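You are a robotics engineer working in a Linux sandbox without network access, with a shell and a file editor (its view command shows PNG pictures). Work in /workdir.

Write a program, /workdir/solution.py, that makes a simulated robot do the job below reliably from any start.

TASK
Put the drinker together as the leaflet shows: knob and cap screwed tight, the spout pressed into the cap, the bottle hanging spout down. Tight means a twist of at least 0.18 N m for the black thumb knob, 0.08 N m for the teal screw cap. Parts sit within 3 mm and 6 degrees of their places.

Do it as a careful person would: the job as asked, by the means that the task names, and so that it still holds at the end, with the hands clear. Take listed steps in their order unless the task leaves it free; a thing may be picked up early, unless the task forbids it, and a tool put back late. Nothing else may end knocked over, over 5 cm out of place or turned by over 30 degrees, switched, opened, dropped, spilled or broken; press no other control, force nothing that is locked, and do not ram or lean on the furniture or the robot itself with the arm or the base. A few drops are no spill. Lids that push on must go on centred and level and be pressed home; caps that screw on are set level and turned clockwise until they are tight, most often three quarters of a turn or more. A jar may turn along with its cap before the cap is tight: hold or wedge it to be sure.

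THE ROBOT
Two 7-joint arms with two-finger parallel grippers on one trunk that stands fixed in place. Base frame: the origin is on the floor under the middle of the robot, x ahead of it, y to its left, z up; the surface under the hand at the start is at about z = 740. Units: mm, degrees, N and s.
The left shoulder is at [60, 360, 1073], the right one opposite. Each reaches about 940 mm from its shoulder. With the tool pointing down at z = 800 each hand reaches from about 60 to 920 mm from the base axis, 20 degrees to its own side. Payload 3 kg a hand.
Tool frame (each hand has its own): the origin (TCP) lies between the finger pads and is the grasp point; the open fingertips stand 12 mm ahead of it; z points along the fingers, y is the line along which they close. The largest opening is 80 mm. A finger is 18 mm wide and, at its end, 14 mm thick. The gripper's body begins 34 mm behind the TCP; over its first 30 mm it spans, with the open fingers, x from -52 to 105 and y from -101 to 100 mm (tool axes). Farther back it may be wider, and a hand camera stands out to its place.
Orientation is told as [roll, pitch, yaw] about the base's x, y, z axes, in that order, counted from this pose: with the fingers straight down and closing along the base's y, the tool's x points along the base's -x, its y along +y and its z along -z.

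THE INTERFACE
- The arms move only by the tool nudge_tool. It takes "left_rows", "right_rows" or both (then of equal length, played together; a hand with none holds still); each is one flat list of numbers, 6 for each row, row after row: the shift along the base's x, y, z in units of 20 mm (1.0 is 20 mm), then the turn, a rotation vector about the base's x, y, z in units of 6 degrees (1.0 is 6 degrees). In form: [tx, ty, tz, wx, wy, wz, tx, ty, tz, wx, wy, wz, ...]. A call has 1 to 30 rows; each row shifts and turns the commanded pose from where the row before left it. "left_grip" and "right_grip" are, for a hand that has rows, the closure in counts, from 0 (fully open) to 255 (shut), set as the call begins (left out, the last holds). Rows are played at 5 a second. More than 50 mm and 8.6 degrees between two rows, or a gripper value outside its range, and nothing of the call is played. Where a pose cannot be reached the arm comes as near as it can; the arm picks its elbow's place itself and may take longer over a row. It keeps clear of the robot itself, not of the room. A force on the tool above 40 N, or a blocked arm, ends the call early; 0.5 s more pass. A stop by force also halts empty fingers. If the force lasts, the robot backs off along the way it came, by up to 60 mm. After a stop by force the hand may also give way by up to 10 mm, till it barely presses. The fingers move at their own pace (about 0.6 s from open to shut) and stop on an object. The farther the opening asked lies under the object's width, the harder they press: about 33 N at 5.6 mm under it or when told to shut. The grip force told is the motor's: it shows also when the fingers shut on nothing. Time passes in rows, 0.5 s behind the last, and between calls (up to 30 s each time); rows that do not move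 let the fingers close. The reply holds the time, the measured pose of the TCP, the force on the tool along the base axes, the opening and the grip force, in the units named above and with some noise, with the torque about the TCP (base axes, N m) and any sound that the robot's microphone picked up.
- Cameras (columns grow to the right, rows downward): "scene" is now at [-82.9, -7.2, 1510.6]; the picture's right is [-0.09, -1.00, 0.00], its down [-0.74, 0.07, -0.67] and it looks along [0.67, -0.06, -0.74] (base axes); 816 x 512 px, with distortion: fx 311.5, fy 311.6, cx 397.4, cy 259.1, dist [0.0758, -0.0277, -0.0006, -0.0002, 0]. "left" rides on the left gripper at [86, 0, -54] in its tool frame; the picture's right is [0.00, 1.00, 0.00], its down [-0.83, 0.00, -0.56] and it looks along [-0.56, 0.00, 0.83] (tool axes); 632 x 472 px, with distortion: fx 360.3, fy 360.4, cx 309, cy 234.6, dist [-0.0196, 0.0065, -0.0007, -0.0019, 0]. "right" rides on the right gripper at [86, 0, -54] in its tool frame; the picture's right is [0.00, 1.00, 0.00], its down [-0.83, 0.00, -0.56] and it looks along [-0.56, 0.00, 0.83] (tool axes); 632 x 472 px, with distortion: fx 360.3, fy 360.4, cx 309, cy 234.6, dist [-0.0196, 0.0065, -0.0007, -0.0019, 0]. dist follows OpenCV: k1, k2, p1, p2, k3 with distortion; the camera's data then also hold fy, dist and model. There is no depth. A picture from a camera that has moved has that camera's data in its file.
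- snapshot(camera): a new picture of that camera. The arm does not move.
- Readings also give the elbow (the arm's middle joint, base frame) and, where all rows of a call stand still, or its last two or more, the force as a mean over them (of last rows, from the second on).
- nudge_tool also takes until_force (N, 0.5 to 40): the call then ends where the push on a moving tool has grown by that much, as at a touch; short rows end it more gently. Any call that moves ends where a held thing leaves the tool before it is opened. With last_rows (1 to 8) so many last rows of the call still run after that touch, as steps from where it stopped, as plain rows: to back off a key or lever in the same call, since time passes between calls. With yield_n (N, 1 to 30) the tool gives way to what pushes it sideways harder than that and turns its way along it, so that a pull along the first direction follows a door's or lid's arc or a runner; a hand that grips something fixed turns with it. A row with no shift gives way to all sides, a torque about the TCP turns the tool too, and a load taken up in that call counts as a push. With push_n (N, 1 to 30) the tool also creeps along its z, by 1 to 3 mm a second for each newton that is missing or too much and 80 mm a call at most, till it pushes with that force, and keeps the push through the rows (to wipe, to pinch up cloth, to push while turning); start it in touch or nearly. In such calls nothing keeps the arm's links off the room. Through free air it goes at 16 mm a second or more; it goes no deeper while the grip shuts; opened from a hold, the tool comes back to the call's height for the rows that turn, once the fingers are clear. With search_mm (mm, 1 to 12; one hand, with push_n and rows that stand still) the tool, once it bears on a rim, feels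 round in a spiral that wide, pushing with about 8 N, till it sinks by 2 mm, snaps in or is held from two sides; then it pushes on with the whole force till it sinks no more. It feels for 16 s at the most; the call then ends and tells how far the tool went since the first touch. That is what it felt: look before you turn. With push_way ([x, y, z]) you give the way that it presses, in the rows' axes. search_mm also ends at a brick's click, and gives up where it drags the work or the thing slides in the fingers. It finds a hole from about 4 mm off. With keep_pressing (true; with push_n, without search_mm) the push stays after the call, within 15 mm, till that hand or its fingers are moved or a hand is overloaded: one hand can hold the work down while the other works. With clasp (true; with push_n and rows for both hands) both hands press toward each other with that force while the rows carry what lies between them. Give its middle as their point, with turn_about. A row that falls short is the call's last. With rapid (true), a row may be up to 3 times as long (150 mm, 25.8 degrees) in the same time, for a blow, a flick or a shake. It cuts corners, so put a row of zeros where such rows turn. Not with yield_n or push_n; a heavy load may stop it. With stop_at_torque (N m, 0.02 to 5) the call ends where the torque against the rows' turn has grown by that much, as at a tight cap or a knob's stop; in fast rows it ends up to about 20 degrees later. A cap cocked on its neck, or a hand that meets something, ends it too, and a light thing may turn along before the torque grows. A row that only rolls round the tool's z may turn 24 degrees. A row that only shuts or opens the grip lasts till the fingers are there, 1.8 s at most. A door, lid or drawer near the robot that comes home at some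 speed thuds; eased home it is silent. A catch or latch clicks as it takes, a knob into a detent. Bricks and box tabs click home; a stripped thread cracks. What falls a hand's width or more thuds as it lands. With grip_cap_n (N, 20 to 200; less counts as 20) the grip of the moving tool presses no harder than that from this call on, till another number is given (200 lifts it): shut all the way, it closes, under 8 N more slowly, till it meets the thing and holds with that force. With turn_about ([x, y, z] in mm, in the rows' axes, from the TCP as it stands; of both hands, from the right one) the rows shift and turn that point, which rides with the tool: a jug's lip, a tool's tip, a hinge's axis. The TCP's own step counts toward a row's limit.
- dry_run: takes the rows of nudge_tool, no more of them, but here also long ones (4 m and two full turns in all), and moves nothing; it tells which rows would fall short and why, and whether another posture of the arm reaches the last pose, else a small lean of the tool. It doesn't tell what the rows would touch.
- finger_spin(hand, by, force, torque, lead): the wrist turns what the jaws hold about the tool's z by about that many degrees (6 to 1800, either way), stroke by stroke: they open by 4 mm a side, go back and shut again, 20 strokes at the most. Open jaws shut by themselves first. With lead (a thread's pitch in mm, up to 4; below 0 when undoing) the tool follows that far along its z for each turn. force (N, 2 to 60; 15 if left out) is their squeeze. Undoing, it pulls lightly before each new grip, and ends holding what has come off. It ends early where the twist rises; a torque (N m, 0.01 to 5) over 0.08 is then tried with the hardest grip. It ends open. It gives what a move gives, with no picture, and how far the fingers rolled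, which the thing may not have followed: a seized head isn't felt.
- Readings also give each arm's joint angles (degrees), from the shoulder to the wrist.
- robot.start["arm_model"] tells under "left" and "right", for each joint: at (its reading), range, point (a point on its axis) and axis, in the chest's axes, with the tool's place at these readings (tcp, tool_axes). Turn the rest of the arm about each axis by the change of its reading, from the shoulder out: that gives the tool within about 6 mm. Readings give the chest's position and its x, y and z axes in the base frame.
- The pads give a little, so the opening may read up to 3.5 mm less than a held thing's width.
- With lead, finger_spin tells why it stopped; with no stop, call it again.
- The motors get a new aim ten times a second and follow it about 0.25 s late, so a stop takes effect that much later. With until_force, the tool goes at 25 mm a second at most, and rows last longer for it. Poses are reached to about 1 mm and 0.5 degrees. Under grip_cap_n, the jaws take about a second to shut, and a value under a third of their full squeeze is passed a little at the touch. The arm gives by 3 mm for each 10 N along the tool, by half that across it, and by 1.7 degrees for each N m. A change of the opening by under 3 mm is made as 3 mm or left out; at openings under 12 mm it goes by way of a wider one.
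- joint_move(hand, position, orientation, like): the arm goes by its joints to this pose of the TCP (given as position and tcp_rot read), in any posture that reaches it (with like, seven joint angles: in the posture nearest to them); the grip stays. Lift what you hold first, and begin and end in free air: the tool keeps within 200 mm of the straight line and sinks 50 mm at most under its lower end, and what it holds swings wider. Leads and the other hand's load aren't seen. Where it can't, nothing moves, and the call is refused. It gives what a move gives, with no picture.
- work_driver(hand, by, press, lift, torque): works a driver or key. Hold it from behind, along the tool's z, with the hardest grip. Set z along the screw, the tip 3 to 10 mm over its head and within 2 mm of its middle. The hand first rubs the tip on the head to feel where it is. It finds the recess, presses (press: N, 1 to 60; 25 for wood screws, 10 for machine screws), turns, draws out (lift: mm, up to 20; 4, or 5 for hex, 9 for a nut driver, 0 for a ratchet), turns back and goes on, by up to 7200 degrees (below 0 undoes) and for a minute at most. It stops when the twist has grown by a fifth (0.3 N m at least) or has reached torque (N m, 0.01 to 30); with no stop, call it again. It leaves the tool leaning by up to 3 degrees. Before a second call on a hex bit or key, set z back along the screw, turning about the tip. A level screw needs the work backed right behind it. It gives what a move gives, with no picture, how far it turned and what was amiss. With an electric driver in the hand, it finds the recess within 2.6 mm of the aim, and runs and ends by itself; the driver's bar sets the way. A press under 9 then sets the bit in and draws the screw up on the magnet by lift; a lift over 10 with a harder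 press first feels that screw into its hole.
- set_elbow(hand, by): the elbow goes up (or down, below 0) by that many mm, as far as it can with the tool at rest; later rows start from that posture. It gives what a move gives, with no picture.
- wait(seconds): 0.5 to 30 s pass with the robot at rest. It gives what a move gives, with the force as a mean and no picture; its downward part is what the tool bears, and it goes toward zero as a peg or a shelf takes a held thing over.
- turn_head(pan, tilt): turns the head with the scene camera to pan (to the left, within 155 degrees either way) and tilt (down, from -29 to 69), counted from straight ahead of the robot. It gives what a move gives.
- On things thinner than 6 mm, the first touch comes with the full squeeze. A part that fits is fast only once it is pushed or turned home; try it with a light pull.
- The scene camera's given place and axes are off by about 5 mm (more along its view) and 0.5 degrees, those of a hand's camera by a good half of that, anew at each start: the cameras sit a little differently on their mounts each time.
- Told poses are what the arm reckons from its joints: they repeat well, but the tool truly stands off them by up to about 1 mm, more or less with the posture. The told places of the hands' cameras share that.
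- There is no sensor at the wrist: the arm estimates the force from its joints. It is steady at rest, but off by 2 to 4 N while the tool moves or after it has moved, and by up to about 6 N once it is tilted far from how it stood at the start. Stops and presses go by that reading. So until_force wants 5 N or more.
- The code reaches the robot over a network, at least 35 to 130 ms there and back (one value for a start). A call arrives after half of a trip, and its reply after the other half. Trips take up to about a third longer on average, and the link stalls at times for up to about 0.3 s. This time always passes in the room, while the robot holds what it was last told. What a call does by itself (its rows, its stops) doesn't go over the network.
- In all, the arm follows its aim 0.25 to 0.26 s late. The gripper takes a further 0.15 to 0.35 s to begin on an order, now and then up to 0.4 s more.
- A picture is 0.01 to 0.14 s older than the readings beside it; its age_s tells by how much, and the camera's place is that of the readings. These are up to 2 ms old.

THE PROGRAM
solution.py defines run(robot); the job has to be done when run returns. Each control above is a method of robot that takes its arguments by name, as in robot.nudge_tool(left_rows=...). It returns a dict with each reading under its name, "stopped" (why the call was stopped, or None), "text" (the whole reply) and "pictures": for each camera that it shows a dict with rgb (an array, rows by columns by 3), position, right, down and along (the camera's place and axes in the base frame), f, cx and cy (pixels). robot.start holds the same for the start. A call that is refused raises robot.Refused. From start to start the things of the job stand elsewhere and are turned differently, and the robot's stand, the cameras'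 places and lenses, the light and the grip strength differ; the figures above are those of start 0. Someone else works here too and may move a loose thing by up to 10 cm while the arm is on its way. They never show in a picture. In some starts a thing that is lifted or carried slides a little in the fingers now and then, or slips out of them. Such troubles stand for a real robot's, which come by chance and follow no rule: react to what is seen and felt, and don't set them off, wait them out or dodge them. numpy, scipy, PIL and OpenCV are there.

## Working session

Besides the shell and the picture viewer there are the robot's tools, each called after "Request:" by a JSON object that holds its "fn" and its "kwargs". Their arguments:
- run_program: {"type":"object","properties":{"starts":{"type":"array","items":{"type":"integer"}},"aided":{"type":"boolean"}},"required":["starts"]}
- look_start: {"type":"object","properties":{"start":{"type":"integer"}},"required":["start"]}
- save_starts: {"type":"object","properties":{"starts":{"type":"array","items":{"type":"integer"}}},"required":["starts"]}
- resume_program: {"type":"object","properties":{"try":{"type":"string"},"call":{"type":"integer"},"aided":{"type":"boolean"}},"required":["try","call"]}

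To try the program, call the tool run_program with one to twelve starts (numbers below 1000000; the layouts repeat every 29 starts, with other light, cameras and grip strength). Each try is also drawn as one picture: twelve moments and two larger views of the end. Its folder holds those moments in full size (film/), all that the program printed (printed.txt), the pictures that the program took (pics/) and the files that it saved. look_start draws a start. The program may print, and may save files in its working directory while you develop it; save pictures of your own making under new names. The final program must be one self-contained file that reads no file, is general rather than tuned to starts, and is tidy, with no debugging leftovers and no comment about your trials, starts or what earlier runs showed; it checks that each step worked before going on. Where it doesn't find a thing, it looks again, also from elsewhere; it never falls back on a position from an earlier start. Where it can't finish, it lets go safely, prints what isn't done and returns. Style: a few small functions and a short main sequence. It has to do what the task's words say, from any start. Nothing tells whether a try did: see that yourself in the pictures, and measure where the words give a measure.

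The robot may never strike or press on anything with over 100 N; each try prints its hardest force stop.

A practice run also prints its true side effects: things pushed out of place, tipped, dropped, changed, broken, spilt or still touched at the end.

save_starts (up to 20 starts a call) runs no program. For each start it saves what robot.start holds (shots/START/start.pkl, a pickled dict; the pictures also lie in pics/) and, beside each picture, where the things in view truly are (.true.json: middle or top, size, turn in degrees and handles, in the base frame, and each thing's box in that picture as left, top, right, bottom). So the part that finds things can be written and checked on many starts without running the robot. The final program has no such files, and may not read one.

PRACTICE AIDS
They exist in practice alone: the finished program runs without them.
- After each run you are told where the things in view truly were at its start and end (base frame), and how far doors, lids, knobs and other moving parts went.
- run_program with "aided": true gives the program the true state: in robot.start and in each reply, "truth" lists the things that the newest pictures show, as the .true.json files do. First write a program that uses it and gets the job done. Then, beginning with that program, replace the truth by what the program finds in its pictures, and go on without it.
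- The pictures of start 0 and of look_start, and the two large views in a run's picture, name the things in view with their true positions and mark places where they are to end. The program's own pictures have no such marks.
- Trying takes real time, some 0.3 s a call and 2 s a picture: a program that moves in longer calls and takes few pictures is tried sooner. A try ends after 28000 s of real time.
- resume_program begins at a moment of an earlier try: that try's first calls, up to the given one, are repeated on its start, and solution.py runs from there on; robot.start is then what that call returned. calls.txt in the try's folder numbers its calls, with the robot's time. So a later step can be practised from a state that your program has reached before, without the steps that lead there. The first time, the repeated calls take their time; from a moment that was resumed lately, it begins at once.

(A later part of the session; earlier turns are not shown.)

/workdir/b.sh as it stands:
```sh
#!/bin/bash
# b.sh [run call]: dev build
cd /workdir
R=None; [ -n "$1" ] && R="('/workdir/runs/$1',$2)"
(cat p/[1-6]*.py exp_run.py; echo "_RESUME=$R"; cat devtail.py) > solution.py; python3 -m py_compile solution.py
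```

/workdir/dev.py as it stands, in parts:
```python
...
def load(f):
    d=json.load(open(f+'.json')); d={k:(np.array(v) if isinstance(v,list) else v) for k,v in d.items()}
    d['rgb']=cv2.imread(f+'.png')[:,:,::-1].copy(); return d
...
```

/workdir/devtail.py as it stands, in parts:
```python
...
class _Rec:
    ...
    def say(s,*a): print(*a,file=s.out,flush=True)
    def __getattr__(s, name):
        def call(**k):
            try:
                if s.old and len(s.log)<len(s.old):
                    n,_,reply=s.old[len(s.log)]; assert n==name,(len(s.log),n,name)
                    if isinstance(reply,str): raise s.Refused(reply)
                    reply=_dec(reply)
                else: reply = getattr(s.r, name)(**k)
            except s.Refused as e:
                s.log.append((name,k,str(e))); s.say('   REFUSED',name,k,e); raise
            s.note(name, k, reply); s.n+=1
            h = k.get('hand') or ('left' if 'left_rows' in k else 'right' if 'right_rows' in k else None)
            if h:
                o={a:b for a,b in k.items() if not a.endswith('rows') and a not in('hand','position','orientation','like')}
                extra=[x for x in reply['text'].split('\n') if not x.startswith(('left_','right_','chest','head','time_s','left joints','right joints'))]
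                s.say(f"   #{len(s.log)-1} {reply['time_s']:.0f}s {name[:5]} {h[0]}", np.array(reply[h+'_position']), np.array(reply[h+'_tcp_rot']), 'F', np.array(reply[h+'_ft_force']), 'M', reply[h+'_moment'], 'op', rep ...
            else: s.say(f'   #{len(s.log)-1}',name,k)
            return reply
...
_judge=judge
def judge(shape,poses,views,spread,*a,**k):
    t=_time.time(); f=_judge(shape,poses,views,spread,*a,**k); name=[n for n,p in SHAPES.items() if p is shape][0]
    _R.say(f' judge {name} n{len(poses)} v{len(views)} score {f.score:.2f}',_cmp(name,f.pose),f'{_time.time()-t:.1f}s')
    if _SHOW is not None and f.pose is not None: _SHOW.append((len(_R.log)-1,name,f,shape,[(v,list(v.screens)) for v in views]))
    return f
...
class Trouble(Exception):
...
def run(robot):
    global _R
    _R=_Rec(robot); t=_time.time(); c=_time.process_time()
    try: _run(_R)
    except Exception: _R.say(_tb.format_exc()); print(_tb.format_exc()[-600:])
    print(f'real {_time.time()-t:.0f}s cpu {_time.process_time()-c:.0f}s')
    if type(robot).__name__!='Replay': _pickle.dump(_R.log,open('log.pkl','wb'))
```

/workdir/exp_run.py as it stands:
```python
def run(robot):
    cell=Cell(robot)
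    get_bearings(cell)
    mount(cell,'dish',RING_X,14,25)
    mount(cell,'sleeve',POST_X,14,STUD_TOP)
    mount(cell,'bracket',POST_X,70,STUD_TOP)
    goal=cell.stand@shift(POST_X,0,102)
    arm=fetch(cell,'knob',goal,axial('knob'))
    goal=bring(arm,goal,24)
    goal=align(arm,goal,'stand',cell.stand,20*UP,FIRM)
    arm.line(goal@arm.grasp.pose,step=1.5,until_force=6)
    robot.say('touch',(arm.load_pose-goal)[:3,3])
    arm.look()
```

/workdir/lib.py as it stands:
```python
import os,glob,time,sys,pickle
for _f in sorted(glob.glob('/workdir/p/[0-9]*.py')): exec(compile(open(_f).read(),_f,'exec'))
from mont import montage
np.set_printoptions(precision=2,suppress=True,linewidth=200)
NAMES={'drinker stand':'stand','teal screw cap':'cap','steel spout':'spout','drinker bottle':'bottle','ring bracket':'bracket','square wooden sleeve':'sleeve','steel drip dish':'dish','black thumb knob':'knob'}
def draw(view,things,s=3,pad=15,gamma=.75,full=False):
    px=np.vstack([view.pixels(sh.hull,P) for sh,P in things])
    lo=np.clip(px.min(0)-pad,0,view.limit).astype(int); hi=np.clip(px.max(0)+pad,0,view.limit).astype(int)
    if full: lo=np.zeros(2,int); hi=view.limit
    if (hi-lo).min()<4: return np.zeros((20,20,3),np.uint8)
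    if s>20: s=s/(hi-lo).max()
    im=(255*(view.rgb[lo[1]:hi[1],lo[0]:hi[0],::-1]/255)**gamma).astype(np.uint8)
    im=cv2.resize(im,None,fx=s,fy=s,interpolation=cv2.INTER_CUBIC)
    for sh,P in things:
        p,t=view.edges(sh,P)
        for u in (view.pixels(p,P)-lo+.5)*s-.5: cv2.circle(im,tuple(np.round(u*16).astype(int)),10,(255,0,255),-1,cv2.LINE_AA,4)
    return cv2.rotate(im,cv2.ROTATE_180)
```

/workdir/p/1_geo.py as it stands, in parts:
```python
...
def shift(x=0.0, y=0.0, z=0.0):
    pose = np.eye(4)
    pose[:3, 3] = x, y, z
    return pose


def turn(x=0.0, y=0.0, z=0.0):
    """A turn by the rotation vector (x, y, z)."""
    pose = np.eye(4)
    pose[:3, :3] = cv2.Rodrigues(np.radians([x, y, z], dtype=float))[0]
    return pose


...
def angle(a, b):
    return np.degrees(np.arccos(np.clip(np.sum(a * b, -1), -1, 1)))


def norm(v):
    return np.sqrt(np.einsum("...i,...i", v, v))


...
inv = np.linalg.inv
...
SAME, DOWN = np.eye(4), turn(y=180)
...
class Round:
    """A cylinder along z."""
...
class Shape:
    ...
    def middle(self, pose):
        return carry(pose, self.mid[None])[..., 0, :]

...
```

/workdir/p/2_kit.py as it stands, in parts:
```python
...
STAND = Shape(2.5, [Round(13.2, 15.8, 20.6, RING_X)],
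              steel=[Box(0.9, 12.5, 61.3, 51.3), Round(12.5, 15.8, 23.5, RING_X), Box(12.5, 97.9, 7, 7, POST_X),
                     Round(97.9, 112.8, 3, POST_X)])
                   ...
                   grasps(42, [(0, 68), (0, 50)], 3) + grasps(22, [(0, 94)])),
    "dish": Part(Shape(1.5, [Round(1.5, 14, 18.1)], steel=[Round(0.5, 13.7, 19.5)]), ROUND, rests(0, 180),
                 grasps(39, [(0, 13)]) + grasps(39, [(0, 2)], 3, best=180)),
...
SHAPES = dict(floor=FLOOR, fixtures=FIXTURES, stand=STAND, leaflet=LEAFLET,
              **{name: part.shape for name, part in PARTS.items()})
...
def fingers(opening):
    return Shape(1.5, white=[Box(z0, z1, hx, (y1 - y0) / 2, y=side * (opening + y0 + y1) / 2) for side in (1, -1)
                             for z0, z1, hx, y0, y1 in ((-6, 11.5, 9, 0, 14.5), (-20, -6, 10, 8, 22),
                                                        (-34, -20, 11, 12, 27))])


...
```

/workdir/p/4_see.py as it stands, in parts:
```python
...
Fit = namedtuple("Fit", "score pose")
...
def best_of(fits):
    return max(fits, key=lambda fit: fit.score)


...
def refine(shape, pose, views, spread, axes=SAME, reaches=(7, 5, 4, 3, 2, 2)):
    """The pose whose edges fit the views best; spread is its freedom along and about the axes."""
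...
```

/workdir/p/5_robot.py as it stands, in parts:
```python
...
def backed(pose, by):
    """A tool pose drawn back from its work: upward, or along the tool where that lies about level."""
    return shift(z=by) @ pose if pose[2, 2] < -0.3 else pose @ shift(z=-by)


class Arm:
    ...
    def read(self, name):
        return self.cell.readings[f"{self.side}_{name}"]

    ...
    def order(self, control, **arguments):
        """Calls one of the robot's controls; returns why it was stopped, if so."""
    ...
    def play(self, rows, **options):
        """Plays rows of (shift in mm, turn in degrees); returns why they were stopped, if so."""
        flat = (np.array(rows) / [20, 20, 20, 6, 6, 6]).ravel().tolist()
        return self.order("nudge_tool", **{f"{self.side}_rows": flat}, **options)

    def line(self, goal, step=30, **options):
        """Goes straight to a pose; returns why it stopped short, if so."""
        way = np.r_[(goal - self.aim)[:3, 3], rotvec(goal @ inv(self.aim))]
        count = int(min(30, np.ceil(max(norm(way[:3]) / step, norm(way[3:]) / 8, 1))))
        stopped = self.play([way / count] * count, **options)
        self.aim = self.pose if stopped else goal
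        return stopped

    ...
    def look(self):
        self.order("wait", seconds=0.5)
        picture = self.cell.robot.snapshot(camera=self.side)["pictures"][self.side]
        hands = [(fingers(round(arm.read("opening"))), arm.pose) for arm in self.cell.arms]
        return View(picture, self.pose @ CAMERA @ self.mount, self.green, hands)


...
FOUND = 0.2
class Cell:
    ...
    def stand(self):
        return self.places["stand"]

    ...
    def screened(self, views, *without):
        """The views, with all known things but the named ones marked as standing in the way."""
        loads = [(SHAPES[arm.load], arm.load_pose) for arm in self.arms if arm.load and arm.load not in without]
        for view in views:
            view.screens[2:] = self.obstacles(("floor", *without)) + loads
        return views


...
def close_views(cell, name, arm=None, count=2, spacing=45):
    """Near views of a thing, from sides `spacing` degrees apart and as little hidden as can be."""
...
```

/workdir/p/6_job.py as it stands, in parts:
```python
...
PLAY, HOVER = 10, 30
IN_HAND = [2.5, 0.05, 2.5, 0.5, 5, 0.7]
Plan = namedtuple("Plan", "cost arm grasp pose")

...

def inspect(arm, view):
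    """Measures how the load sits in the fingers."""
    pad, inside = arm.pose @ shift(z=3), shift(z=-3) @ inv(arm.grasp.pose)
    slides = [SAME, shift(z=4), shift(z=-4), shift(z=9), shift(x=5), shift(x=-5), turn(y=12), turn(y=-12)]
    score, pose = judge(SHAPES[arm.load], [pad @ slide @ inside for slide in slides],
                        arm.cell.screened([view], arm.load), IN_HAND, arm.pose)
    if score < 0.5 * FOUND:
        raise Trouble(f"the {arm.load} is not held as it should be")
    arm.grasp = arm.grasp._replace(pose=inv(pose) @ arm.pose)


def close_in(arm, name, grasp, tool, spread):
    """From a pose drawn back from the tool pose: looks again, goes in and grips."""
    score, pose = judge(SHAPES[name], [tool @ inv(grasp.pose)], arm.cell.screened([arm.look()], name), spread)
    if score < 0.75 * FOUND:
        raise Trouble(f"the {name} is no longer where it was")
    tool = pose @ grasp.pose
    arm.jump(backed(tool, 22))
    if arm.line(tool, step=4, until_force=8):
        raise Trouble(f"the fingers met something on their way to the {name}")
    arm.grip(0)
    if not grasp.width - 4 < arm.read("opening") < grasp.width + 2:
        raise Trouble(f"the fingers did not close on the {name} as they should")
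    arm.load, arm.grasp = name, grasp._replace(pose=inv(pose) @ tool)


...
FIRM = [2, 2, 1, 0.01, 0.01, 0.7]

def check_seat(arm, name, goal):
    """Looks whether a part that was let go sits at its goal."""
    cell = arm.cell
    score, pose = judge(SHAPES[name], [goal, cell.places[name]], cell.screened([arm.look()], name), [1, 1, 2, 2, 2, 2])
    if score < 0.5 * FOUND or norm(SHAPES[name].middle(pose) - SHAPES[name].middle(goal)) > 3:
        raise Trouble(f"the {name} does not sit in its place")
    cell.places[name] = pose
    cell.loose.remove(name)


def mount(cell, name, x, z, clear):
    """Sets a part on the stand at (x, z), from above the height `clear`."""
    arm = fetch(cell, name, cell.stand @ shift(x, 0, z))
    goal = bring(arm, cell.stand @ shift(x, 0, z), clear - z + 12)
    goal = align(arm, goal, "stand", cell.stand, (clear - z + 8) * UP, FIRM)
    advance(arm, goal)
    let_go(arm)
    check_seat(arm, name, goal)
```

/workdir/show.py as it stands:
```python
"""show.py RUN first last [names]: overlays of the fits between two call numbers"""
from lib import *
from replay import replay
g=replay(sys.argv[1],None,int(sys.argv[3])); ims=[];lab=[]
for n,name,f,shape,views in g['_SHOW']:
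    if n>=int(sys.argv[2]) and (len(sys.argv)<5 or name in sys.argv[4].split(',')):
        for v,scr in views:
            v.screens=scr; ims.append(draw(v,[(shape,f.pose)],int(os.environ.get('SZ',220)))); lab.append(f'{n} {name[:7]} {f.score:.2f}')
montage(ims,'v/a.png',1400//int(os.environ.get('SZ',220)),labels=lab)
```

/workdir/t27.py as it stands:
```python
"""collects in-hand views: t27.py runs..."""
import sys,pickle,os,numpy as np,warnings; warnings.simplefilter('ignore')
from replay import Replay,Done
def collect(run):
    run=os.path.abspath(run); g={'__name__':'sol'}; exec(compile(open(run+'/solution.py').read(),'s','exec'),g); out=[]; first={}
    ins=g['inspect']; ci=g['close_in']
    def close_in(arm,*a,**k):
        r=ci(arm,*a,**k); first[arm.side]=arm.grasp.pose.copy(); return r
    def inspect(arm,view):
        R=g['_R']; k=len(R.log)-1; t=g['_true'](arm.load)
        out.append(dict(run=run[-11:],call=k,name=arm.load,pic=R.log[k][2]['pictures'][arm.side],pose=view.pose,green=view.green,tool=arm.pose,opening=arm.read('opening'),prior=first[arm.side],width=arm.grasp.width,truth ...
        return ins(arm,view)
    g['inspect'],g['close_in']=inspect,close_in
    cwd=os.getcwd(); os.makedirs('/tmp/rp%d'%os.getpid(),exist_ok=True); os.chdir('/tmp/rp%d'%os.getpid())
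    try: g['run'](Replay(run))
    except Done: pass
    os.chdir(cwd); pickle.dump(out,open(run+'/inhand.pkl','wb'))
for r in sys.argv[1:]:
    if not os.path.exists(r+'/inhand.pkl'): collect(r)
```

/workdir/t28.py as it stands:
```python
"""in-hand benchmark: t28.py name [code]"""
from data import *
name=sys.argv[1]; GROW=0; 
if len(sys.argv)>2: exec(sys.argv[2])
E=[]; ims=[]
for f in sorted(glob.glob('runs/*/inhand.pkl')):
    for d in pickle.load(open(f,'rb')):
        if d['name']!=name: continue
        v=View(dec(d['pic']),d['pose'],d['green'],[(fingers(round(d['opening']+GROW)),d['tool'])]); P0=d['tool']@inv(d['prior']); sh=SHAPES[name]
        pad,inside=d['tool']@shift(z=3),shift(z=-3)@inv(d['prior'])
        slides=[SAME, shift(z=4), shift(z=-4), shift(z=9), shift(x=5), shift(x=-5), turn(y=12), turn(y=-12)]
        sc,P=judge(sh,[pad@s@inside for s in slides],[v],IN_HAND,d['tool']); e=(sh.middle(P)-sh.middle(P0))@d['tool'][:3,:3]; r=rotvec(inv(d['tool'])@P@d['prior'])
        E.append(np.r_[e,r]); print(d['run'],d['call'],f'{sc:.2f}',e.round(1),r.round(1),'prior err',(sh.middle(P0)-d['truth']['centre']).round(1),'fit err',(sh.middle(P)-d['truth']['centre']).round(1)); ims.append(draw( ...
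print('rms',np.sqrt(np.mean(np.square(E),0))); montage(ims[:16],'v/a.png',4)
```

```bash
cd /workdir && python3 - <<'EOF'
s=open('p/2_kit.py').read()
s=s.replace('[Round(1.5, 14, 18.1)]','[Round(1.5, 13.7, 18.1)]')
open('p/2_kit.py','w').write(s)
s=open('p/6_job.py').read()
a=s.index('def inspect'); b=s.index('def close_in')
s=s[:a]+'''def in_hand(shape, tool, grasp, views):
    """The pose of a held shape: about where the grasp had it, unless it has clearly slid or swung."""
    pad, inside = tool @ shift(z=3), shift(z=-3) @ inv(grasp)
    slides = [SAME, shift(z=4), shift(z=-4), shift(z=9), shift(x=5), shift(x=-5), turn(y=12), turn(y=-12)]
    score, pose = judge(shape, [pad @ inside], views, [0.15, 0.05, 0.15, 0.5, 1, 0.7], tool)
    slid = judge(shape, [pad @ slide @ inside for slide in slides], views, [2.5, 0.05, 2.5, 0.5, 5, 0.7], tool)
    return best_of([Fit(1.2 * score, pose), slid])


def inspect(arm, view):
    """Measures how the load sits in the fingers."""
    score, pose = in_hand(SHAPES[arm.load], arm.pose, arm.grasp.pose, arm.cell.screened([view], arm.load))
    if score < 0.5 * FOUND:
        raise Trouble(f"the {arm.load} is not held as it should be")
    arm.grasp = arm.grasp._replace(pose=inv(pose) @ arm.pose)


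'''+s[b:]
s=s.replace('IN_HAND = [2.5, 0.05, 2.5, 0.5, 5, 0.7]\n','')
a=s.index('def check_seat'); b=s.index('def mount')
s=s[:a]+'''def check_seat(arm, name, goal):
    """Looks from two sides whether a part that was let go sits at its goal on the stand."""
    cell, shape, seat = arm.cell, SHAPES[name], inv(arm.cell.stand) @ goal
    views = close_views(cell, name, arm)
    score, pose = judge(shape, [goal, cell.places[name]], views, [1, 1, 2, 3, 3, 3])
    goal = refine(STAND, cell.stand, cell.screened(views, "stand"), FIRM).pose @ seat
    if score < FOUND or norm(shape.middle(pose) - shape.middle(goal)) > 2.2 or angle(pose[:3, 2], goal[:3, 2]) > 4:
        raise Trouble(f"the {name} does not sit in its place")
    cell.places[name] = pose
    cell.loose.remove(name)


'''+s[b:]
open('p/6_job.py','w').write(s)
s=open('p/5_robot.py').read()
s=s.replace('''hands = [(fingers(round(arm.read("opening"))), arm.pose)''','''hands = [(fingers(round(arm.read("opening")) + 2), arm.pose)''')
open('p/5_robot.py','w').write(s)
s=open('t28.py').read()
s=s.replace("GROW=0","GROW=2").replace("sc,P=judge(sh,[pad@s@inside for s in slides],[v],IN_HAND,d['tool'])","sc,P=in_hand(sh,d['tool'],d['prior'],[v])")
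open('t28.py','w').write(s)
s=open('devtail.py').read()
s=s.replace('''def judge(shape,poses,views,spread,*a,**k):
    t=_time.time(); f=_judge(shape,poses,views,spread,*a,**k); name=[n for n,p in SHAPES.items() if p is shape][0]
''','''_judge_resting=judge_resting; _QUIET=[0]
def judge_resting(part,poses,views,stand):
    t=_time.time(); _QUIET[0]+=1; f=_judge_resting(part,poses,views,stand); _QUIET[0]-=1; return _told(part.shape,poses,views,f,t)
_in_hand=in_hand
def in_hand(shape,tool,grasp,views):
    t=_time.time(); _QUIET[0]+=1; f=_in_hand(shape,tool,grasp,views); _QUIET[0]-=1; return _told(shape,[],views,f,t)
def judge(shape,poses,views,spread,*a,**k):
    t=_time.time(); f=_judge(shape,poses,views,spread,*a,**k)
    return f if _QUIET[0] else _told(shape,poses,views,f,t)
def _told(shape,poses,views,f,t):
    name=[n for n,p in SHAPES.items() if p is shape][0]
''')
s=s.replace("else: s.say(f'   #{len(s.log)-1}',name,k)","elif name not in('wait','snapshot') or 'heard' in reply.get('text',''): s.say(f'   #{len(s.log)-1}',name,k,reply.get('text','')[-80:])")
s=s.replace("_R.say(f' judge {name} n{len(poses)}","_R.say(f' @{len(_R.log)-1} judge {name} n{len(poses)}")
s=s.replace("print(_tb.format_exc()[-600:])","print(_tb.format_exc().strip().split('\\n')[-1][:200])")
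open('devtail.py','w').write(s)
EOF
python3 t28.py dish; python3 t28.py sleeve; ./b.sh
```

```text
/015_start0 62 0.46 [-0. -0. -0.] [ 0.2 -0.4  0.1] prior err [ 0.5 -0.9 -0.7] fit err [ 0.5 -0.9 -0.7]
/015_start0 67 0.39 [-0. -0.  0.] [-0.1 -0.4 -0.1] prior err [-0.8 -0.9  0. ] fit err [-0.8 -0.9 -0. ]
/015_start0 70 0.37 [-0. -0.  0.] [-0.1 -0.4 -0.1] prior err [-0.9 -0.1 -0.7] fit err [-0.9 -0.1 -0.7]
015_start30 62 0.38 [-0. -0. -0.] [-0.3 -0.4 -0.1] prior err [-0.1  0.2 -0.3] fit err [-0.2  0.2 -0.3]
015_start30 67 0.37 [-0.1 -0.  -0. ] [-0.3 -0.4 -0.2] prior err [-0.2  0.6 -0.9] fit err [-0.2  0.6 -0.9]
015_start30 70 0.34 [-0.1 -0.  -0. ] [-0.3 -0.5 -0.1] prior err [-0.2  0.4 -0.5] fit err [-0.2  0.3 -0.5]
015_start32 62 0.29 [-0.3 -0.  -0.4] [ 0.  -0.2 -0. ] prior err [ 0.7 -1.3 -0.6] fit err [ 0.8 -1.4 -0.1]
015_start32 67 0.41 [-0.2 -0.  -0.3] [-0.  -0.5  0. ] prior err [ 0.6 -0.4 -0.5] fit err [ 0.7 -0.5 -0.2]
015_start32 70 0.45 [-0.3 -0.  -0.3] [ 0.  -0.7 -0. ] prior err [ 0.4 -1.1 -0.2] fit err [ 0.5 -1.3  0.1]
rms [0.16 0.01 0.19 0.18 0.46 0.1 ]
/015_start0 102 0.49 [-0.2 -0.  -0.2] [-0.1  0.2  0.1] prior err [ 0.  -0.4  0.3] fit err [ 0.2 -0.2  0.2]
/015_start0 107 0.48 [-0.2  0.  -0.2] [-0.1  0.1 -0. ] prior err [0.2 0.1 0.2] fit err [-0.1  0.1  0.1]
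/015_start0 110 0.50 [-0.2 -0.  -0.2] [-0.3  0.2  0.1] prior err [-0.  -0.3  0. ] fit err [-0.2 -0.3 -0.1]
015_start30 102 0.33 [ 2.  -0.   3.1] [-0.6  8.4  0.4] prior err [-0.3 -0.4 -0.6] fit err [-0.2 -4.1 -0.4]
015_start30 106 0.42 [-0.2 -0.  -0.1] [-0.1  0.2  0. ] prior err [-0.4 -0.7 -0.4] fit err [-0.4 -0.5 -0.4]
015_start30 109 0.41 [-0.1 -0.  -0.1] [-0.2  0.2  0.1] prior err [-0.3 -0.4 -0.5] fit err [-0.3 -0.3 -0.5]
015_start32 101 0.49 [0.1 0.  0.2] [ 0.1  0.1 -0.5] prior err [-0.   0.5 -0.9] fit err [ 0.2  0.4 -1. ]
015_start32 105 0.55 [0.2 0.  0.2] [ 0.1  0.  -0.4] prior err [ 0.1  0.3 -0. ] fit err [ 0.3  0.3 -0. ]
015_start32 108 0.53 [0.2 0.  0.2] [ 0.   0.  -0.4] prior err [ 0.1  0.3 -1.1] fit err [ 0.3  0.3 -1.1]
rms [0.67 0.02 1.04 0.23 2.79 0.3 ]
```

Request:
{"fn": "run_program", "kwargs": {"starts": [28,30,32,36,37,41], "aided": true}}

```text
start 28: the program ran to its end; ended at 347 s after 209 calls; force stops 0; side effects: drinker knob is still touched; picture: runs/016_start28/film.png
truly, at the start (base frame, mm): steel drip dish middle [611.0, 73.0, 764.0], turned 146.0 degrees; square wooden sleeve middle [493.0, 10.0, 785.0], turned -45.0 degrees; ring bracket middle [451.0, 208.0, 773.0], turned 88.0 degrees; drinker bottle middle [653.0, -281.0, 807.0], turned -20.0 degrees; black thumb knob middle [667.0, -19.0, 765.0], turned -112.0 degrees; teal screw cap middle [599.0, -358.0, 769.0], turned 122.0 degrees; steel spout middle [405.0, -312.0, 765.0], turned 30.0 degrees; drinker stand middle [523.0, -90.0, 814.0], turned -90.0 degrees; drinker kit board middle [523.0, -90.0, 759.0], turned -90.0 degrees; drinker leaflet middle [817.0, -5.0, 873.0], turned -96.0 degrees
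truly, at the end (base frame, mm): steel drip dish middle [506.0, -91.0, 778.0], turned 122.0 degrees; square wooden sleeve middle [561.0, -90.0, 799.0], turned -90.0 degrees; ring bracket middle [528.0, -90.0, 843.0], turned -89.0 degrees; drinker bottle middle [653.0, -281.0, 807.0], turned -20.0 degrees; black thumb knob middle [561.0, -90.0, 873.0], turned -102.0 degrees; teal screw cap middle [599.0, -358.0, 769.0], turned 122.0 degrees; steel spout middle [404.0, -310.0, 765.0], turned 120.0 degrees; drinker stand middle [523.0, -90.0, 814.0], turned -90.0 degrees; drinker kit board middle [523.0, -90.0, 759.0], turned -90.0 degrees; drinker leaflet middle [817.0, -5.0, 873.0], turned -96.0 degrees
real 429s cpu 49s

start 30: the program ran to its end; ended at 416 s after 245 calls; force stops 0; side effects: drinker knob is still touched; picture: runs/016_start30/film.png
truly, at the start (base frame, mm): steel drip dish middle [434.0, 132.0, 764.0], turned 58.0 degrees; square wooden sleeve middle [404.0, -116.0, 785.0], turned -90.0 degrees; ring bracket middle [592.0, 301.0, 766.0], turned -96.0 degrees; drinker bottle middle [461.0, -187.0, 807.0], turned -41.0 degrees; black thumb knob middle [619.0, -47.0, 765.0], turned -31.0 degrees; teal screw cap middle [388.0, 47.0, 769.0], turned 22.0 degrees; steel spout middle [658.0, -209.0, 765.0], turned 23.0 degrees; drinker stand middle [523.0, -40.0, 814.0], turned -90.0 degrees; drinker kit board middle [523.0, -40.0, 759.0], turned -90.0 degrees; drinker leaflet middle [832.0, -20.0, 873.0], turned -96.0 degrees
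truly, at the end (base frame, mm): steel drip dish middle [507.0, -39.0, 778.0], turned 28.0 degrees; square wooden sleeve middle [562.0, -39.0, 799.0], turned -90.0 degrees; ring bracket middle [528.0, -40.0, 843.0], turned -90.0 degrees; drinker bottle middle [461.0, -187.0, 807.0], turned -41.0 degrees; black thumb knob middle [561.0, -40.0, 873.0], turned 62.0 degrees; teal screw cap middle [388.0, 47.0, 769.0], turned 22.0 degrees; steel spout middle [657.0, -207.0, 765.0], turned 112.0 degrees; drinker stand middle [523.0, -40.0, 814.0], turned -90.0 degrees; drinker kit board middle [523.0, -40.0, 759.0], turned -90.0 degrees; drinker leaflet middle [832.0, -20.0, 873.0], turned -96.0 degrees
real 563s cpu 67s

start 32: the program ran to its end; ended at 328 s after 203 calls; force stops 0; side effects: drinker knob is still touched; picture: runs/016_start32/film.png
truly, at the start (base frame, mm): steel drip dish middle [539.0, 148.0, 764.0], turned -56.0 degrees; square wooden sleeve middle [716.0, 201.0, 785.0], turned 78.0 degrees; ring bracket middle [647.0, 248.0, 766.0], turned -171.0 degrees; drinker bottle middle [628.0, -274.0, 807.0], turned -95.0 degrees; black thumb knob middle [537.0, 214.0, 765.0], turned 21.0 degrees; teal screw cap middle [639.0, -88.0, 769.0], turned 65.0 degrees; steel spout middle [427.0, -85.0, 765.0], turned 138.0 degrees; drinker stand middle [573.0, 10.0, 814.0], turned -90.0 degrees; drinker kit board middle [573.0, 10.0, 759.0], turned -90.0 degrees; drinker leaflet middle [871.0, -5.0, 873.0], turned -83.0 degrees
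truly, at the end (base frame, mm): steel drip dish middle [557.0, 10.0, 778.0], turned -110.0 degrees; square wooden sleeve middle [612.0, 10.0, 799.0], turned 90.0 degrees; ring bracket middle [578.0, 9.0, 843.0], turned -89.0 degrees; drinker bottle middle [628.0, -274.0, 807.0], turned -95.0 degrees; black thumb knob middle [611.0, 10.0, 873.0], turned -11.0 degrees; teal screw cap middle [639.0, -88.0, 769.0], turned 65.0 degrees; steel spout middle [428.0, -84.0, 765.0], turned 50.0 degrees; drinker stand middle [573.0, 10.0, 814.0], turned -90.0 degrees; drinker kit board middle [573.0, 10.0, 759.0], turned -90.0 degrees; drinker leaflet middle [871.0, -5.0, 873.0], turned -83.0 degrees
real 393s cpu 47s

start 36: the program ran to its end; ended at 283 s after 173 calls; force stops 0; side effects: none; picture: runs/016_start36/film.png
truly, at the start (base frame, mm): steel drip dish middle [583.0, 239.0, 764.0], turned 153.0 degrees; square wooden sleeve middle [523.0, -150.0, 785.0], turned -149.0 degrees; ring bracket middle [424.0, 246.0, 766.0], turned -112.0 degrees; drinker bottle middle [378.0, 33.0, 807.0], turned -113.0 degrees; black thumb knob middle [516.0, 311.0, 765.0], turned -142.0 degrees; teal screw cap middle [521.0, 94.0, 769.0], turned -70.0 degrees; steel spout middle [589.0, -287.0, 765.0], turned 10.0 degrees; drinker stand middle [523.0, 10.0, 814.0], turned -90.0 degrees; drinker kit board middle [523.0, 10.0, 759.0], turned -90.0 degrees; drinker leaflet middle [813.0, -2.0, 873.0], turned -89.0 degrees
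truly, at the end (base frame, mm): steel drip dish middle [508.0, 11.0, 778.0], turned 77.0 degrees; square wooden sleeve middle [561.0, 10.0, 799.0], turned -90.0 degrees; ring bracket middle [530.0, 11.0, 823.0], turned -91.0 degrees; drinker bottle middle [378.0, 33.0, 807.0], turned -113.0 degrees; black thumb knob middle [516.0, 311.0, 765.0], turned -142.0 degrees; teal screw cap middle [521.0, 94.0, 769.0], turned -70.0 degrees; steel spout middle [590.0, -287.0, 765.0], turned 12.0 degrees; drinker stand middle [523.0, 10.0, 814.0], turned -90.0 degrees; drinker kit board middle [523.0, 10.0, 759.0], turned -90.0 degrees; drinker leaflet middle [813.0, -2.0, 873.0], turned -89.0 degrees
<run_path>.Trouble: the bracket does not sit in its place
real 330s cpu 40s

start 37: the program ran to its end; ended at 188 s after 108 calls; force stops 0; side effects: none; picture: runs/016_start37/film.png
truly, at the start (base frame, mm): steel drip dish middle [486.0, -27.0, 764.0], turned -66.0 degrees; square wooden sleeve middle [722.0, -270.0, 785.0], turned -51.0 degrees; ring bracket middle [564.0, 117.0, 766.0], turned -5.0 degrees; drinker bottle middle [548.0, -302.0, 807.0], turned -125.0 degrees; black thumb knob middle [715.0, 8.0, 765.0], turned -90.0 degrees; teal screw cap middle [676.0, -331.0, 769.0], turned 93.0 degrees; steel spout middle [754.0, -147.0, 765.0], turned -155.0 degrees; drinker stand middle [623.0, -90.0, 814.0], turned -90.0 degrees; drinker kit board middle [623.0, -90.0, 759.0], turned -90.0 degrees
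truly, at the end (base frame, mm): steel drip dish middle [605.0, -92.0, 780.0], turned -83.0 degrees; square wooden sleeve middle [722.0, -270.0, 785.0], turned -51.0 degrees; ring bracket middle [564.0, 117.0, 766.0], turned -5.0 degrees; drinker bottle middle [548.0, -302.0, 807.0], turned -125.0 degrees; black thumb knob middle [715.0, 8.0, 765.0], turned -90.0 degrees; teal screw cap middle [676.0, -331.0, 769.0], turned 93.0 degrees; steel spout middle [754.0, -148.0, 765.0], turned -67.0 degrees; drinker stand middle [623.0, -90.0, 814.0], turned -90.0 degrees; drinker kit board middle [623.0, -90.0, 759.0], turned -90.0 degrees; drinker leaflet middle [916.0, -107.0, 873.0], turned -94.0 degrees
<run_path>.Trouble: the dish does not sit in its place
real 203s cpu 30s

start 41: the program ran to its end; ended at 199 s after 108 calls; force stops 0; side effects: drinker tube is still touched; picture: runs/016_start41/film.png
truly, at the start (base frame, mm): steel drip dish middle [549.0, 194.0, 764.0], turned 139.0 degrees; square wooden sleeve middle [530.0, 32.0, 785.0], turned 9.0 degrees; ring bracket middle [592.0, 318.0, 766.0], turned -104.0 degrees; drinker bottle middle [593.0, 119.0, 807.0], turned 105.0 degrees; black thumb knob middle [744.0, 278.0, 765.0], turned 126.0 degrees; teal screw cap middle [675.0, -255.0, 769.0], turned 58.0 degrees; steel spout middle [760.0, -105.0, 765.0], turned -18.0 degrees; drinker stand middle [623.0, 10.0, 814.0], turned -90.0 degrees; drinker kit board middle [623.0, 10.0, 759.0], turned -90.0 degrees; drinker leaflet middle [916.0, 108.0, 873.0], turned -87.0 degrees
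truly, at the end (base frame, mm): steel drip dish middle [607.0, 11.0, 778.0], turned 144.0 degrees; square wooden sleeve middle [530.0, 32.0, 972.0], turned 9.0 degrees; ring bracket middle [592.0, 318.0, 766.0], turned -104.0 degrees; drinker bottle middle [593.0, 119.0, 807.0], turned 105.0 degrees; black thumb knob middle [744.0, 278.0, 765.0], turned 126.0 degrees; teal screw cap middle [675.0, -255.0, 769.0], turned 58.0 degrees; steel spout middle [761.0, -104.0, 765.0], turned 72.0 degrees; drinker stand middle [623.0, 10.0, 814.0], turned -90.0 degrees; drinker kit board middle [623.0, 10.0, 759.0], turned -90.0 degrees; drinker leaflet middle [916.0, 108.0, 873.0], turned -87.0 degrees
<run_path>.Trouble: joint_move was refused: it found no way there; nothing moved
real 217s cpu 30s
```

```bash
cd /workdir && tail -42 runs/016_start36/trace.txt | head -32 | cut -c1-330; echo; grep -A40 "plan dish" runs/016_start37/trace.txt | cut -c1-330 | head -32; echo; grep -A22 "plan sleeve" runs/016_start41/trace.txt | cut -c1-420; tail -8 runs/016_start28/trace.txt | cut -c1-300
```

```text
   #147 244s nudge l [436.4 240.8 784.4] [ -0.2  11.9 -22.2] F [-0.6  1.7  1.4] M [-0.4, -0.08, 0.15] op 28.1 {'left_grip': 255} 
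   #148 245s nudge l [435.8 240.9 814.5] [ -0.2  12.  -22.2] F [ 0.4  1.4 -2.9] M [-0.23, 0.03, 0.05] op 28.1  
 @150 judge bracket n0 v1 score 0.24 err [ 1.8  1.1 -5.6] tilt 16/18 at [423. 244. 796.] 0.3s
 in hand bracket: origin [-30.1   0.7  24.8] change [-1.4  0.7  6. ] turn [-1.   2.2 -1.2]
   #151 248s nudge l [436.4 241.3 912.4] [ -0.2  12.  -22.2] F [-1.6  0.4 -2.3] M [-0.1, -0.17, -0.01] op 28.1  
   #152 251s joint l [545.5  10.6 919.4] [-1.6 27.7 -1.4] F [-0.4  2.3  0.5] M [-0.26, -0.1, 0.04] op 28.1  
 @154 judge bracket n0 v1 score 0.25 err [-0.4  1.3 -5.6] tilt 1/4 at [528.   9. 905.] 0.5s
 in hand bracket: origin [-30.    1.   24.9] change [0.1 0.3 0.1] turn [-0.3  0.2 -0.5]
 @154 judge stand n1 v1 score 0.36 err [ 0.  -0.1  0.7] tilt 0/0 at [523.  10. 814.] 0.1s
   #155 254s joint l [545.7  10.6 915.3] [-2.2 27.6 -1.6] F [0.3 0.3 0.9] M [-0.09, -0.07, 0.01] op 28.1  
 @157 judge bracket n0 v1 score 0.29 err [-0.1  1.1  0.4] tilt 3/4 at [528.   9. 901.] 0.5s
 in hand bracket: origin [-27.4   1.7  20.1] change [ 2.6  0.7 -4.8] turn [-2.2  0.7 -1.3]
 @157 judge stand n1 v1 score 0.41 err [ 0.  -0.3  0.8] tilt 0/0 at [523.  10. 814.] 0.1s
   #158 256s joint l [545.1  10.3 910.1] [-4.9 26.8 -3.2] F [0.1 0.6 0.5] M [-0.08, -0.15, 0.09] op 28.1  
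 @160 judge bracket n0 v1 score 0.39 err [-0.2  1.7  0.1] tilt 1/7 at [528.   8. 896.] 0.6s
 in hand bracket: origin [-27.4   1.8  19.6] change [-0.1  0.1 -0.5] turn [-0.3 -0.7 -0.3]
 @160 judge stand n1 v1 score 0.45 err [-0.3 -0.1  0.7] tilt 0/0 at [523.  10. 814.] 0.1s
   #161 259s joint l [546.   10.7 909.3] [-5.5 27.5 -3.6] F [0.  0.9 0.7] M [-0.14, -0.18, 0.1] op 28.1  
   #162 262s nudge l [545.    9.9 886.2] [-5.5 27.6 -3.5] F [ 0.4  1.  -0.8] M [-0.12, 0.01, 0.04] op 27.9 {'until_force': 6} stopped in row 12 (left hand): the force on the tool changed by as much as was asked; the commanded pose now lies on the row's line, as far along as the tool got
   #163 270s nudge l [537.8   9.  845.3] [-5.3 25.5 -2.6] F [0.1 0.3 0.6] M [-0.12, -0.03, 0.04] op 27.9 {'push_n': 10, 'push_way': [-0.0, -0.0, -1.0], 'search_mm': 4} the left tool went since the first touch: [-6.9, -0.9, -39.9] | stopped in row 1 (left hand): it sank and bears again, or is held from two sides; the commanded po
   #164 271s nudge l [537.5   9.  854.9] [-5.3 25.5 -2.6] F [ 1.   1.3 -2.9] M [-0.15, 0.16, -0.03] op 27.9 {'until_force': 6} 
   #165 272s nudge l [537.5   9.  854.9] [-5.3 25.5 -2.6] F [ 0.9  1.3 -2.6] M [-0.15, 0.15, -0.03] op 38.0 {'left_grip': 133} 
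   #166 274s nudge l [537.2   9.  885.8] [-5.3 25.5 -2.6] F [ 0.   1.3 -2.3] M [-0.12, 0.06, 0.03] op 38.0  
   #167 275s nudge l [538.3   9.1 912.6] [-5.3 25.5 -2.6] F [-1.6 -0.2 -2. ] M [0.01, -0.15, 0.09] op 38.0  
   #168 277s joint l [503.2  36.3 983.6] [  0.1   4.9 -60.3] F [ 0.6  0.2 -2.4] M [0.08, 0.04, 0.14] op 38.0  
   #171 282s joint l [554.5   8.  984.5] [  0.1   5.2 179.9] F [-0.1  2.1 -1.1] M [-0.35, -0.01, 0.05] op 38.0  
 @173 judge bracket n2 v2 score 0.10 err [-2.4 -0.8 19.3] tilt 2/75 at [530.  11. 823.] 0.5s
!! TROUBLE the bracket does not sit in its place
Traceback (most recent call last):
  File "solution.py", line 1345, in run
    try: _run(_R)
         ~~~~^^^^

 plan dish right cost 13.1 w39 at [-0.8  0.  15.9] dir [ 0.3  0.  -1. ] 9.0s
   #79 153s nudge r [455.7 -10.3 908. ] [ -0.1   4.8 -29.9] F [ 1.5  0.3 -0.9] M [-0.09, 0.18, -0.12] op 49.7 {'right_grip': 98} 
   #80 156s joint r [486.4 -27.  892. ] [ -0.3 -14.9  62.3] F [ 0.8  0.8 -1.1] M [-0.16, 0.2, -0.22] op 49.7  
   #81 157s joint r [486.2 -26.2 803.1] [ -0.3 -15.   62.3] F [-0.1  1.1  0.6] M [-0.22, 0.12, -0.19] op 49.7  
 @83 judge dish n1 v1 score 0.30 err [0.5 1.1 0.2] tilt 0/0 at [486. -27. 764.] 0.2s
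   #84 160s joint r [486.5 -26.3 795.6] [ -0.2 -14.9  62.2] F [0.2 0.6 0.7] M [-0.12, 0.24, -0.11] op 49.7  
   #85 161s nudge r [486.3 -26.7 772.8] [ -0.2 -14.9  62.2] F [1.2 1.6 0.5] M [-0.25, 0.15, -0.14] op 49.7 {'until_force': 8} 
   #86 163s nudge r [486.2 -26.8 772.7] [ -0.2 -14.9  62.2] F [1.3 1.6 0.1] M [-0.25, 0.17, -0.11] op 37.7 {'right_grip': 255} 
   #87 164s nudge r [485.8 -26.6 803.1] [ -0.2 -14.9  62.3] F [ 1.5  2.  -1.5] M [-0.23, 0.31, -0.32] op 37.7  
 @89 judge dish n0 v1 score 0.20 err [1.2 2.3 0.4] tilt 1/0 at [486. -27. 794.] 0.3s
 in hand dish: origin [ 1.8  0.  15.7] change [-1.6  0.   0.2] turn [-0.1 -0.8  0.1]
   #90 167s nudge r [485.9 -27.  892. ] [ -0.2 -14.9  62.2] F [ 1.5  0.7 -2. ] M [-0.11, 0.28, -0.16] op 37.7  
   #91 168s joint r [606.  -90.5 891.7] [ -0.3 -14.5  45.2] F [ 0.5  0.3 -0.6] M [-0.14, 0.2, -0.03] op 37.7  
   #92 169s joint r [605.5 -90.6 810.1] [ -0.3 -14.5  45.2] F [ 0.2 -0.3  0. ] M [0.01, 0.15, -0.04] op 37.7  
 @94 judge dish n0 v1 score 0.27 err [1.3 1.9 0.3] tilt 1/1 at [606. -91. 801.] 0.4s
 in hand dish: origin [ 1.6  0.  15.7] change [-0.1 -0.  -0. ] turn [ 0.  -0.4 -0. ]
 @94 judge stand n1 v1 score 0.28 err [-0.2  0.5  0.8] tilt 0/0 at [623. -90. 814.] 0.1s
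   #95 172s joint r [605.5 -90.8 806.6] [ -0.2 -13.8  45.2] F [ 0.3 -0.3 -0.2] M [0.01, 0.16, -0.06] op 37.7  
 @97 judge dish n0 v1 score 0.27 err [ 2.2  2.2 -0.2] tilt 0/1 at [605. -92. 798.] 1.3s
 in hand dish: origin [ 1.6 -0.  15.7] change [-0. -0. -0.] turn [-0.   0.1  0. ]
 @97 judge stand n1 v1 score 0.29 err [-0.5  0.4  1. ] tilt 0/0 at [623. -90. 814.] 0.2s
   #98 174s joint r [604.5 -91.2 806.4] [ -0.2 -13.8  45.2] F [ 0.3 -0.5 -0.2] M [0.07, 0.18, -0.08] op 37.7  
   #99 177s nudge r [605.  -91.4 789.2] [ -0.1 -13.8  45.2] F [1.  0.5 0.7] M [-0.07, 0.27, -0.12] op 37.7 {'until_force': 6} stopped in row 9 (right hand): the force on the tool changed by as much as was asked; the commanded pose now lies on the row's line, as far along as the tool got
   #100 178s nudge r [604.9 -91.4 789.1] [ -0.1 -13.8  45.2] F [0.5 0.4 0.5] M [-0.07, 0.25, -0.1] op 49.9 {'right_grip': 98} 
   #101 179s nudge r [604.6 -91.1 819.5] [ -0.2 -13.8  45.2] F [ 0.4  1.6 -0.3] M [-0.25, 0.21, -0.25] op 49.9  
   #102 181s nudge r [604.4 -91.3 891.8] [ -0.1 -13.7  45.2] F [ 0.  -0.5  0.2] M [0.04, 0.13, -0.09] op 49.9  
   #103 182s joint r [ 589.6 -119.6  924.1] [ 0.2  4.9 60.1] F [ 1.2  0.8 -1.4] M [-0.18, 0.19, -0.04] op 49.9  
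   #106 187s joint r [590.1 -60.7 924.4] [ -0.1   4.9 -59.9] F [ 1.3  1.5 -0.5] M [-0.34, 0.23, -0.09] op 49.9  
 @108 judge dish n2 v2 score 0.29 err [0.4 1.2 0.4] tilt 5/6 at [605. -92. 780.] 0.4s
!! TROUBLE the dish does not sit in its place
Traceback (most recent call last):
  File "solution.py", line 1345, in run

 plan sleeve right cost 10.2 w24 at [ 2.6  0.  48.5] dir [-0.9  0.  -0.5] 5.5s
   #95 180s nudge r [ 519.9 -394.7 1107.2] [ 0.1  0.2 -0.1] F [-1.2 -0.9  0.8] M [0.13, -0.22, 0.03] op 33.8 {'right_grip': 146} 
   #96 183s joint l [ 520.3  405.5 1107.1] [ 0.  -0.1  0.2] F [0.3 0.8 0.8] M [-0.1, -0.09, 0.04] op 49.6  
   #97 187s joint r [526.4  32.9 912.7] [   0.2   60.  -171.2] F [-2.9 -2.3 -2.3] M [0.0, -0.29, 0.25] op 33.8  
   #98 188s joint r [526.5  32.8 834.5] [   0.    60.  -171.5] F [-2.3  0.7 -1.3] M [-0.16, -0.24, 0.17] op 33.8  
 @100 judge sleeve n1 v1 score 0.41 err [-0.8  0.7 -0.5] tilt 1/0 at [530.  32. 785.] 0.2s
   #101 190s joint r [526.9  31.4 827. ] [  -0.1   59.5 -171.1] F [-1.6 -1.2 -0.5] M [-0.02, -0.11, 0.35] op 33.8  
   #102 192s nudge r [526.6  31.9 805.1] [   0.    59.5 -171.1] F [-1.5  0.7 -1.9] M [-0.07, -0.03, 0.19] op 33.8 {'until_force': 8} 
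   #103 194s nudge r [526.5  32.  805. ] [  -0.1   59.5 -171.1] F [-1.2  1.1 -1.8] M [-0.09, -0.01, 0.16] op 23.6 {'right_grip': 255} 
   #104 195s nudge r [526.6  31.7 834.5] [   0.    59.5 -171. ] F [-2.6 -0.6 -3.1] M [-0.03, -0.32, 0.18] op 23.6  
 @106 judge sleeve n0 v1 score 0.54 err [-1.   0.3 -1.3] tilt 1/0 at [530.  32. 815.] 0.5s
 in hand sleeve: origin [-40.8   0.   26.3] change [-0.1  0.  -0.2] turn [ 0.1 -0.8 -0.1]
   #107 199s nudge r [527.9  31.8 992. ] [  -0.1   59.4 -171.1] F [-1.6 -0.3 -1.4] M [-0.04, -0.19, 0.25] op 23.6  
   REFUSED joint_move {'hand': 'right', 'position': [661.3414266668708, 8.01497715115357, 992.3608940072784], 'orientation': [-0.2091551180237603, 60.781974805360974, -90.26163049156662], 'like': [21.39209436723414, 27.312313303733923, 0.37274934602065063, 102.64906598343418, 78.27301730706351, 55.72063769036841, 59.4863899538911]} it found no way there; nothing moved
!! TROUBLE joint_move was refused: it found no way there; nothing moved
Traceback (most recent call last):
  File "solution.py", line 795, in order
    self.cell.readings = getattr(self.cell.robot, control)(**arguments)
                         ~~~~~~~~~~~~~~~~~~~~~~~~~~~~~~~~~^^^^^^^^^^^^^
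  File "solution.py", line 1296, in call
    else: reply = getattr(s.r, name)(**k)
                  ~~~~~~~~~~~~~~~~~~^^^^^
touch [0.3 0.2 5.2]
```

```bash
cd /workdir && SZ=460 python3 show.py runs/016_start36 143 161 bracket >/dev/null 2>&1; cp v/a.png v/b.png; SZ=340 python3 show.py runs/016_start37 82 98 dish >/dev/null 2>&1; python3 - <<'EOF'
import pickle
log=pickle.load(open('/workdir/runs/016_start41/log.pkl','rb'))
print(log[107][2]['right_joint angles'], log[0][2]['arm_model']['right']['range'])
EOF
(ls -d runs/016_* | xargs -P2 -n1 python3 t27.py > /dev/null 2>&1 &)
```

```text
[41.4, 8.5, 1.2, 128.6, -110.6, 30.7, -47.8] [[-164.0, 164.0], [-99.0, 99.0], [-164.0, 164.0], [6.0, 174.0], [-164.0, 164.0], [-33.0, 179.0], [-209.0, 119.0]]
```

View /workdir/v/b.png

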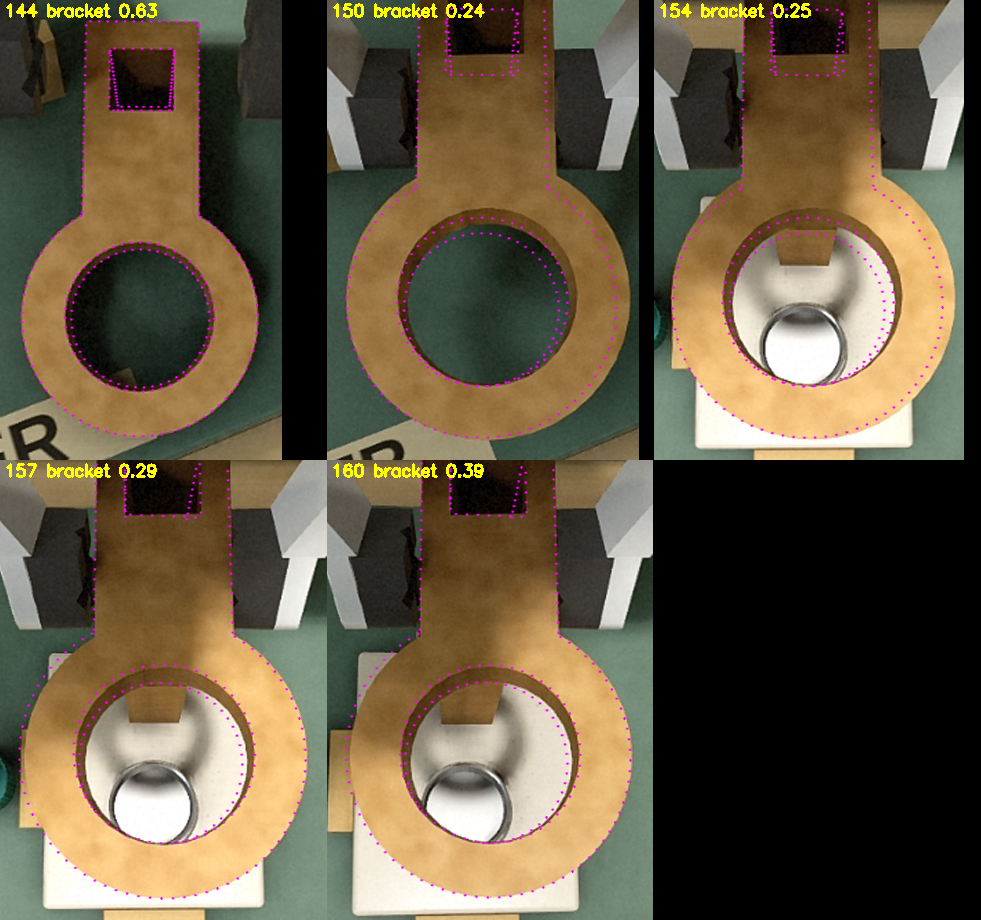

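View /workdir/v/a.png

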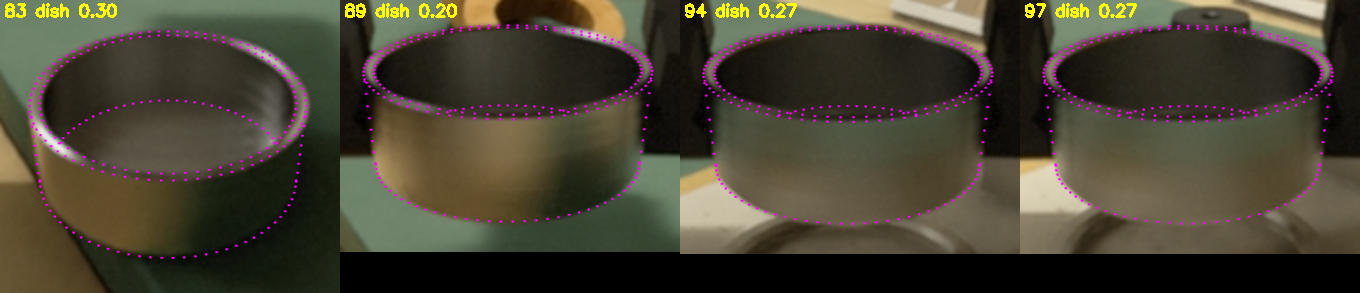

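```bash
cd /workdir && cat >> exp_run.py <<'EOF'
    def tell(): robot.say('   dz',(arm.load_pose-goal)[:3,3], robot.truth['knob'], robot.truth['bracket']['yaw'], arm.read('joint angles')[6])
    tell()
    for n in range(3):
        arm.play([[0,0,0,0,0,-10]]*5,push_n=6); arm.order('wait',seconds=1); tell()
    for n in range(3):
        arm.order('finger_spin',hand=arm.side,by=720,torque=0.25,lead=1.5); robot.say(cell.readings['text'][-600:]); arm.order('wait',seconds=1); tell()
    arm.load=None; arm.aim=arm.pose; arm.line(backed(arm.aim,40)); arm.look(); tell()
EOF
sed -i 's/def tell(): robot.say(.   dz.,(arm.load_pose-goal)/def tell(): robot.say("   dz",(arm.pose@inv(arm.grasp.pose)-goal)/' exp_run.py; ./b.sh 016_start28 209
```

```text
(no output)
```

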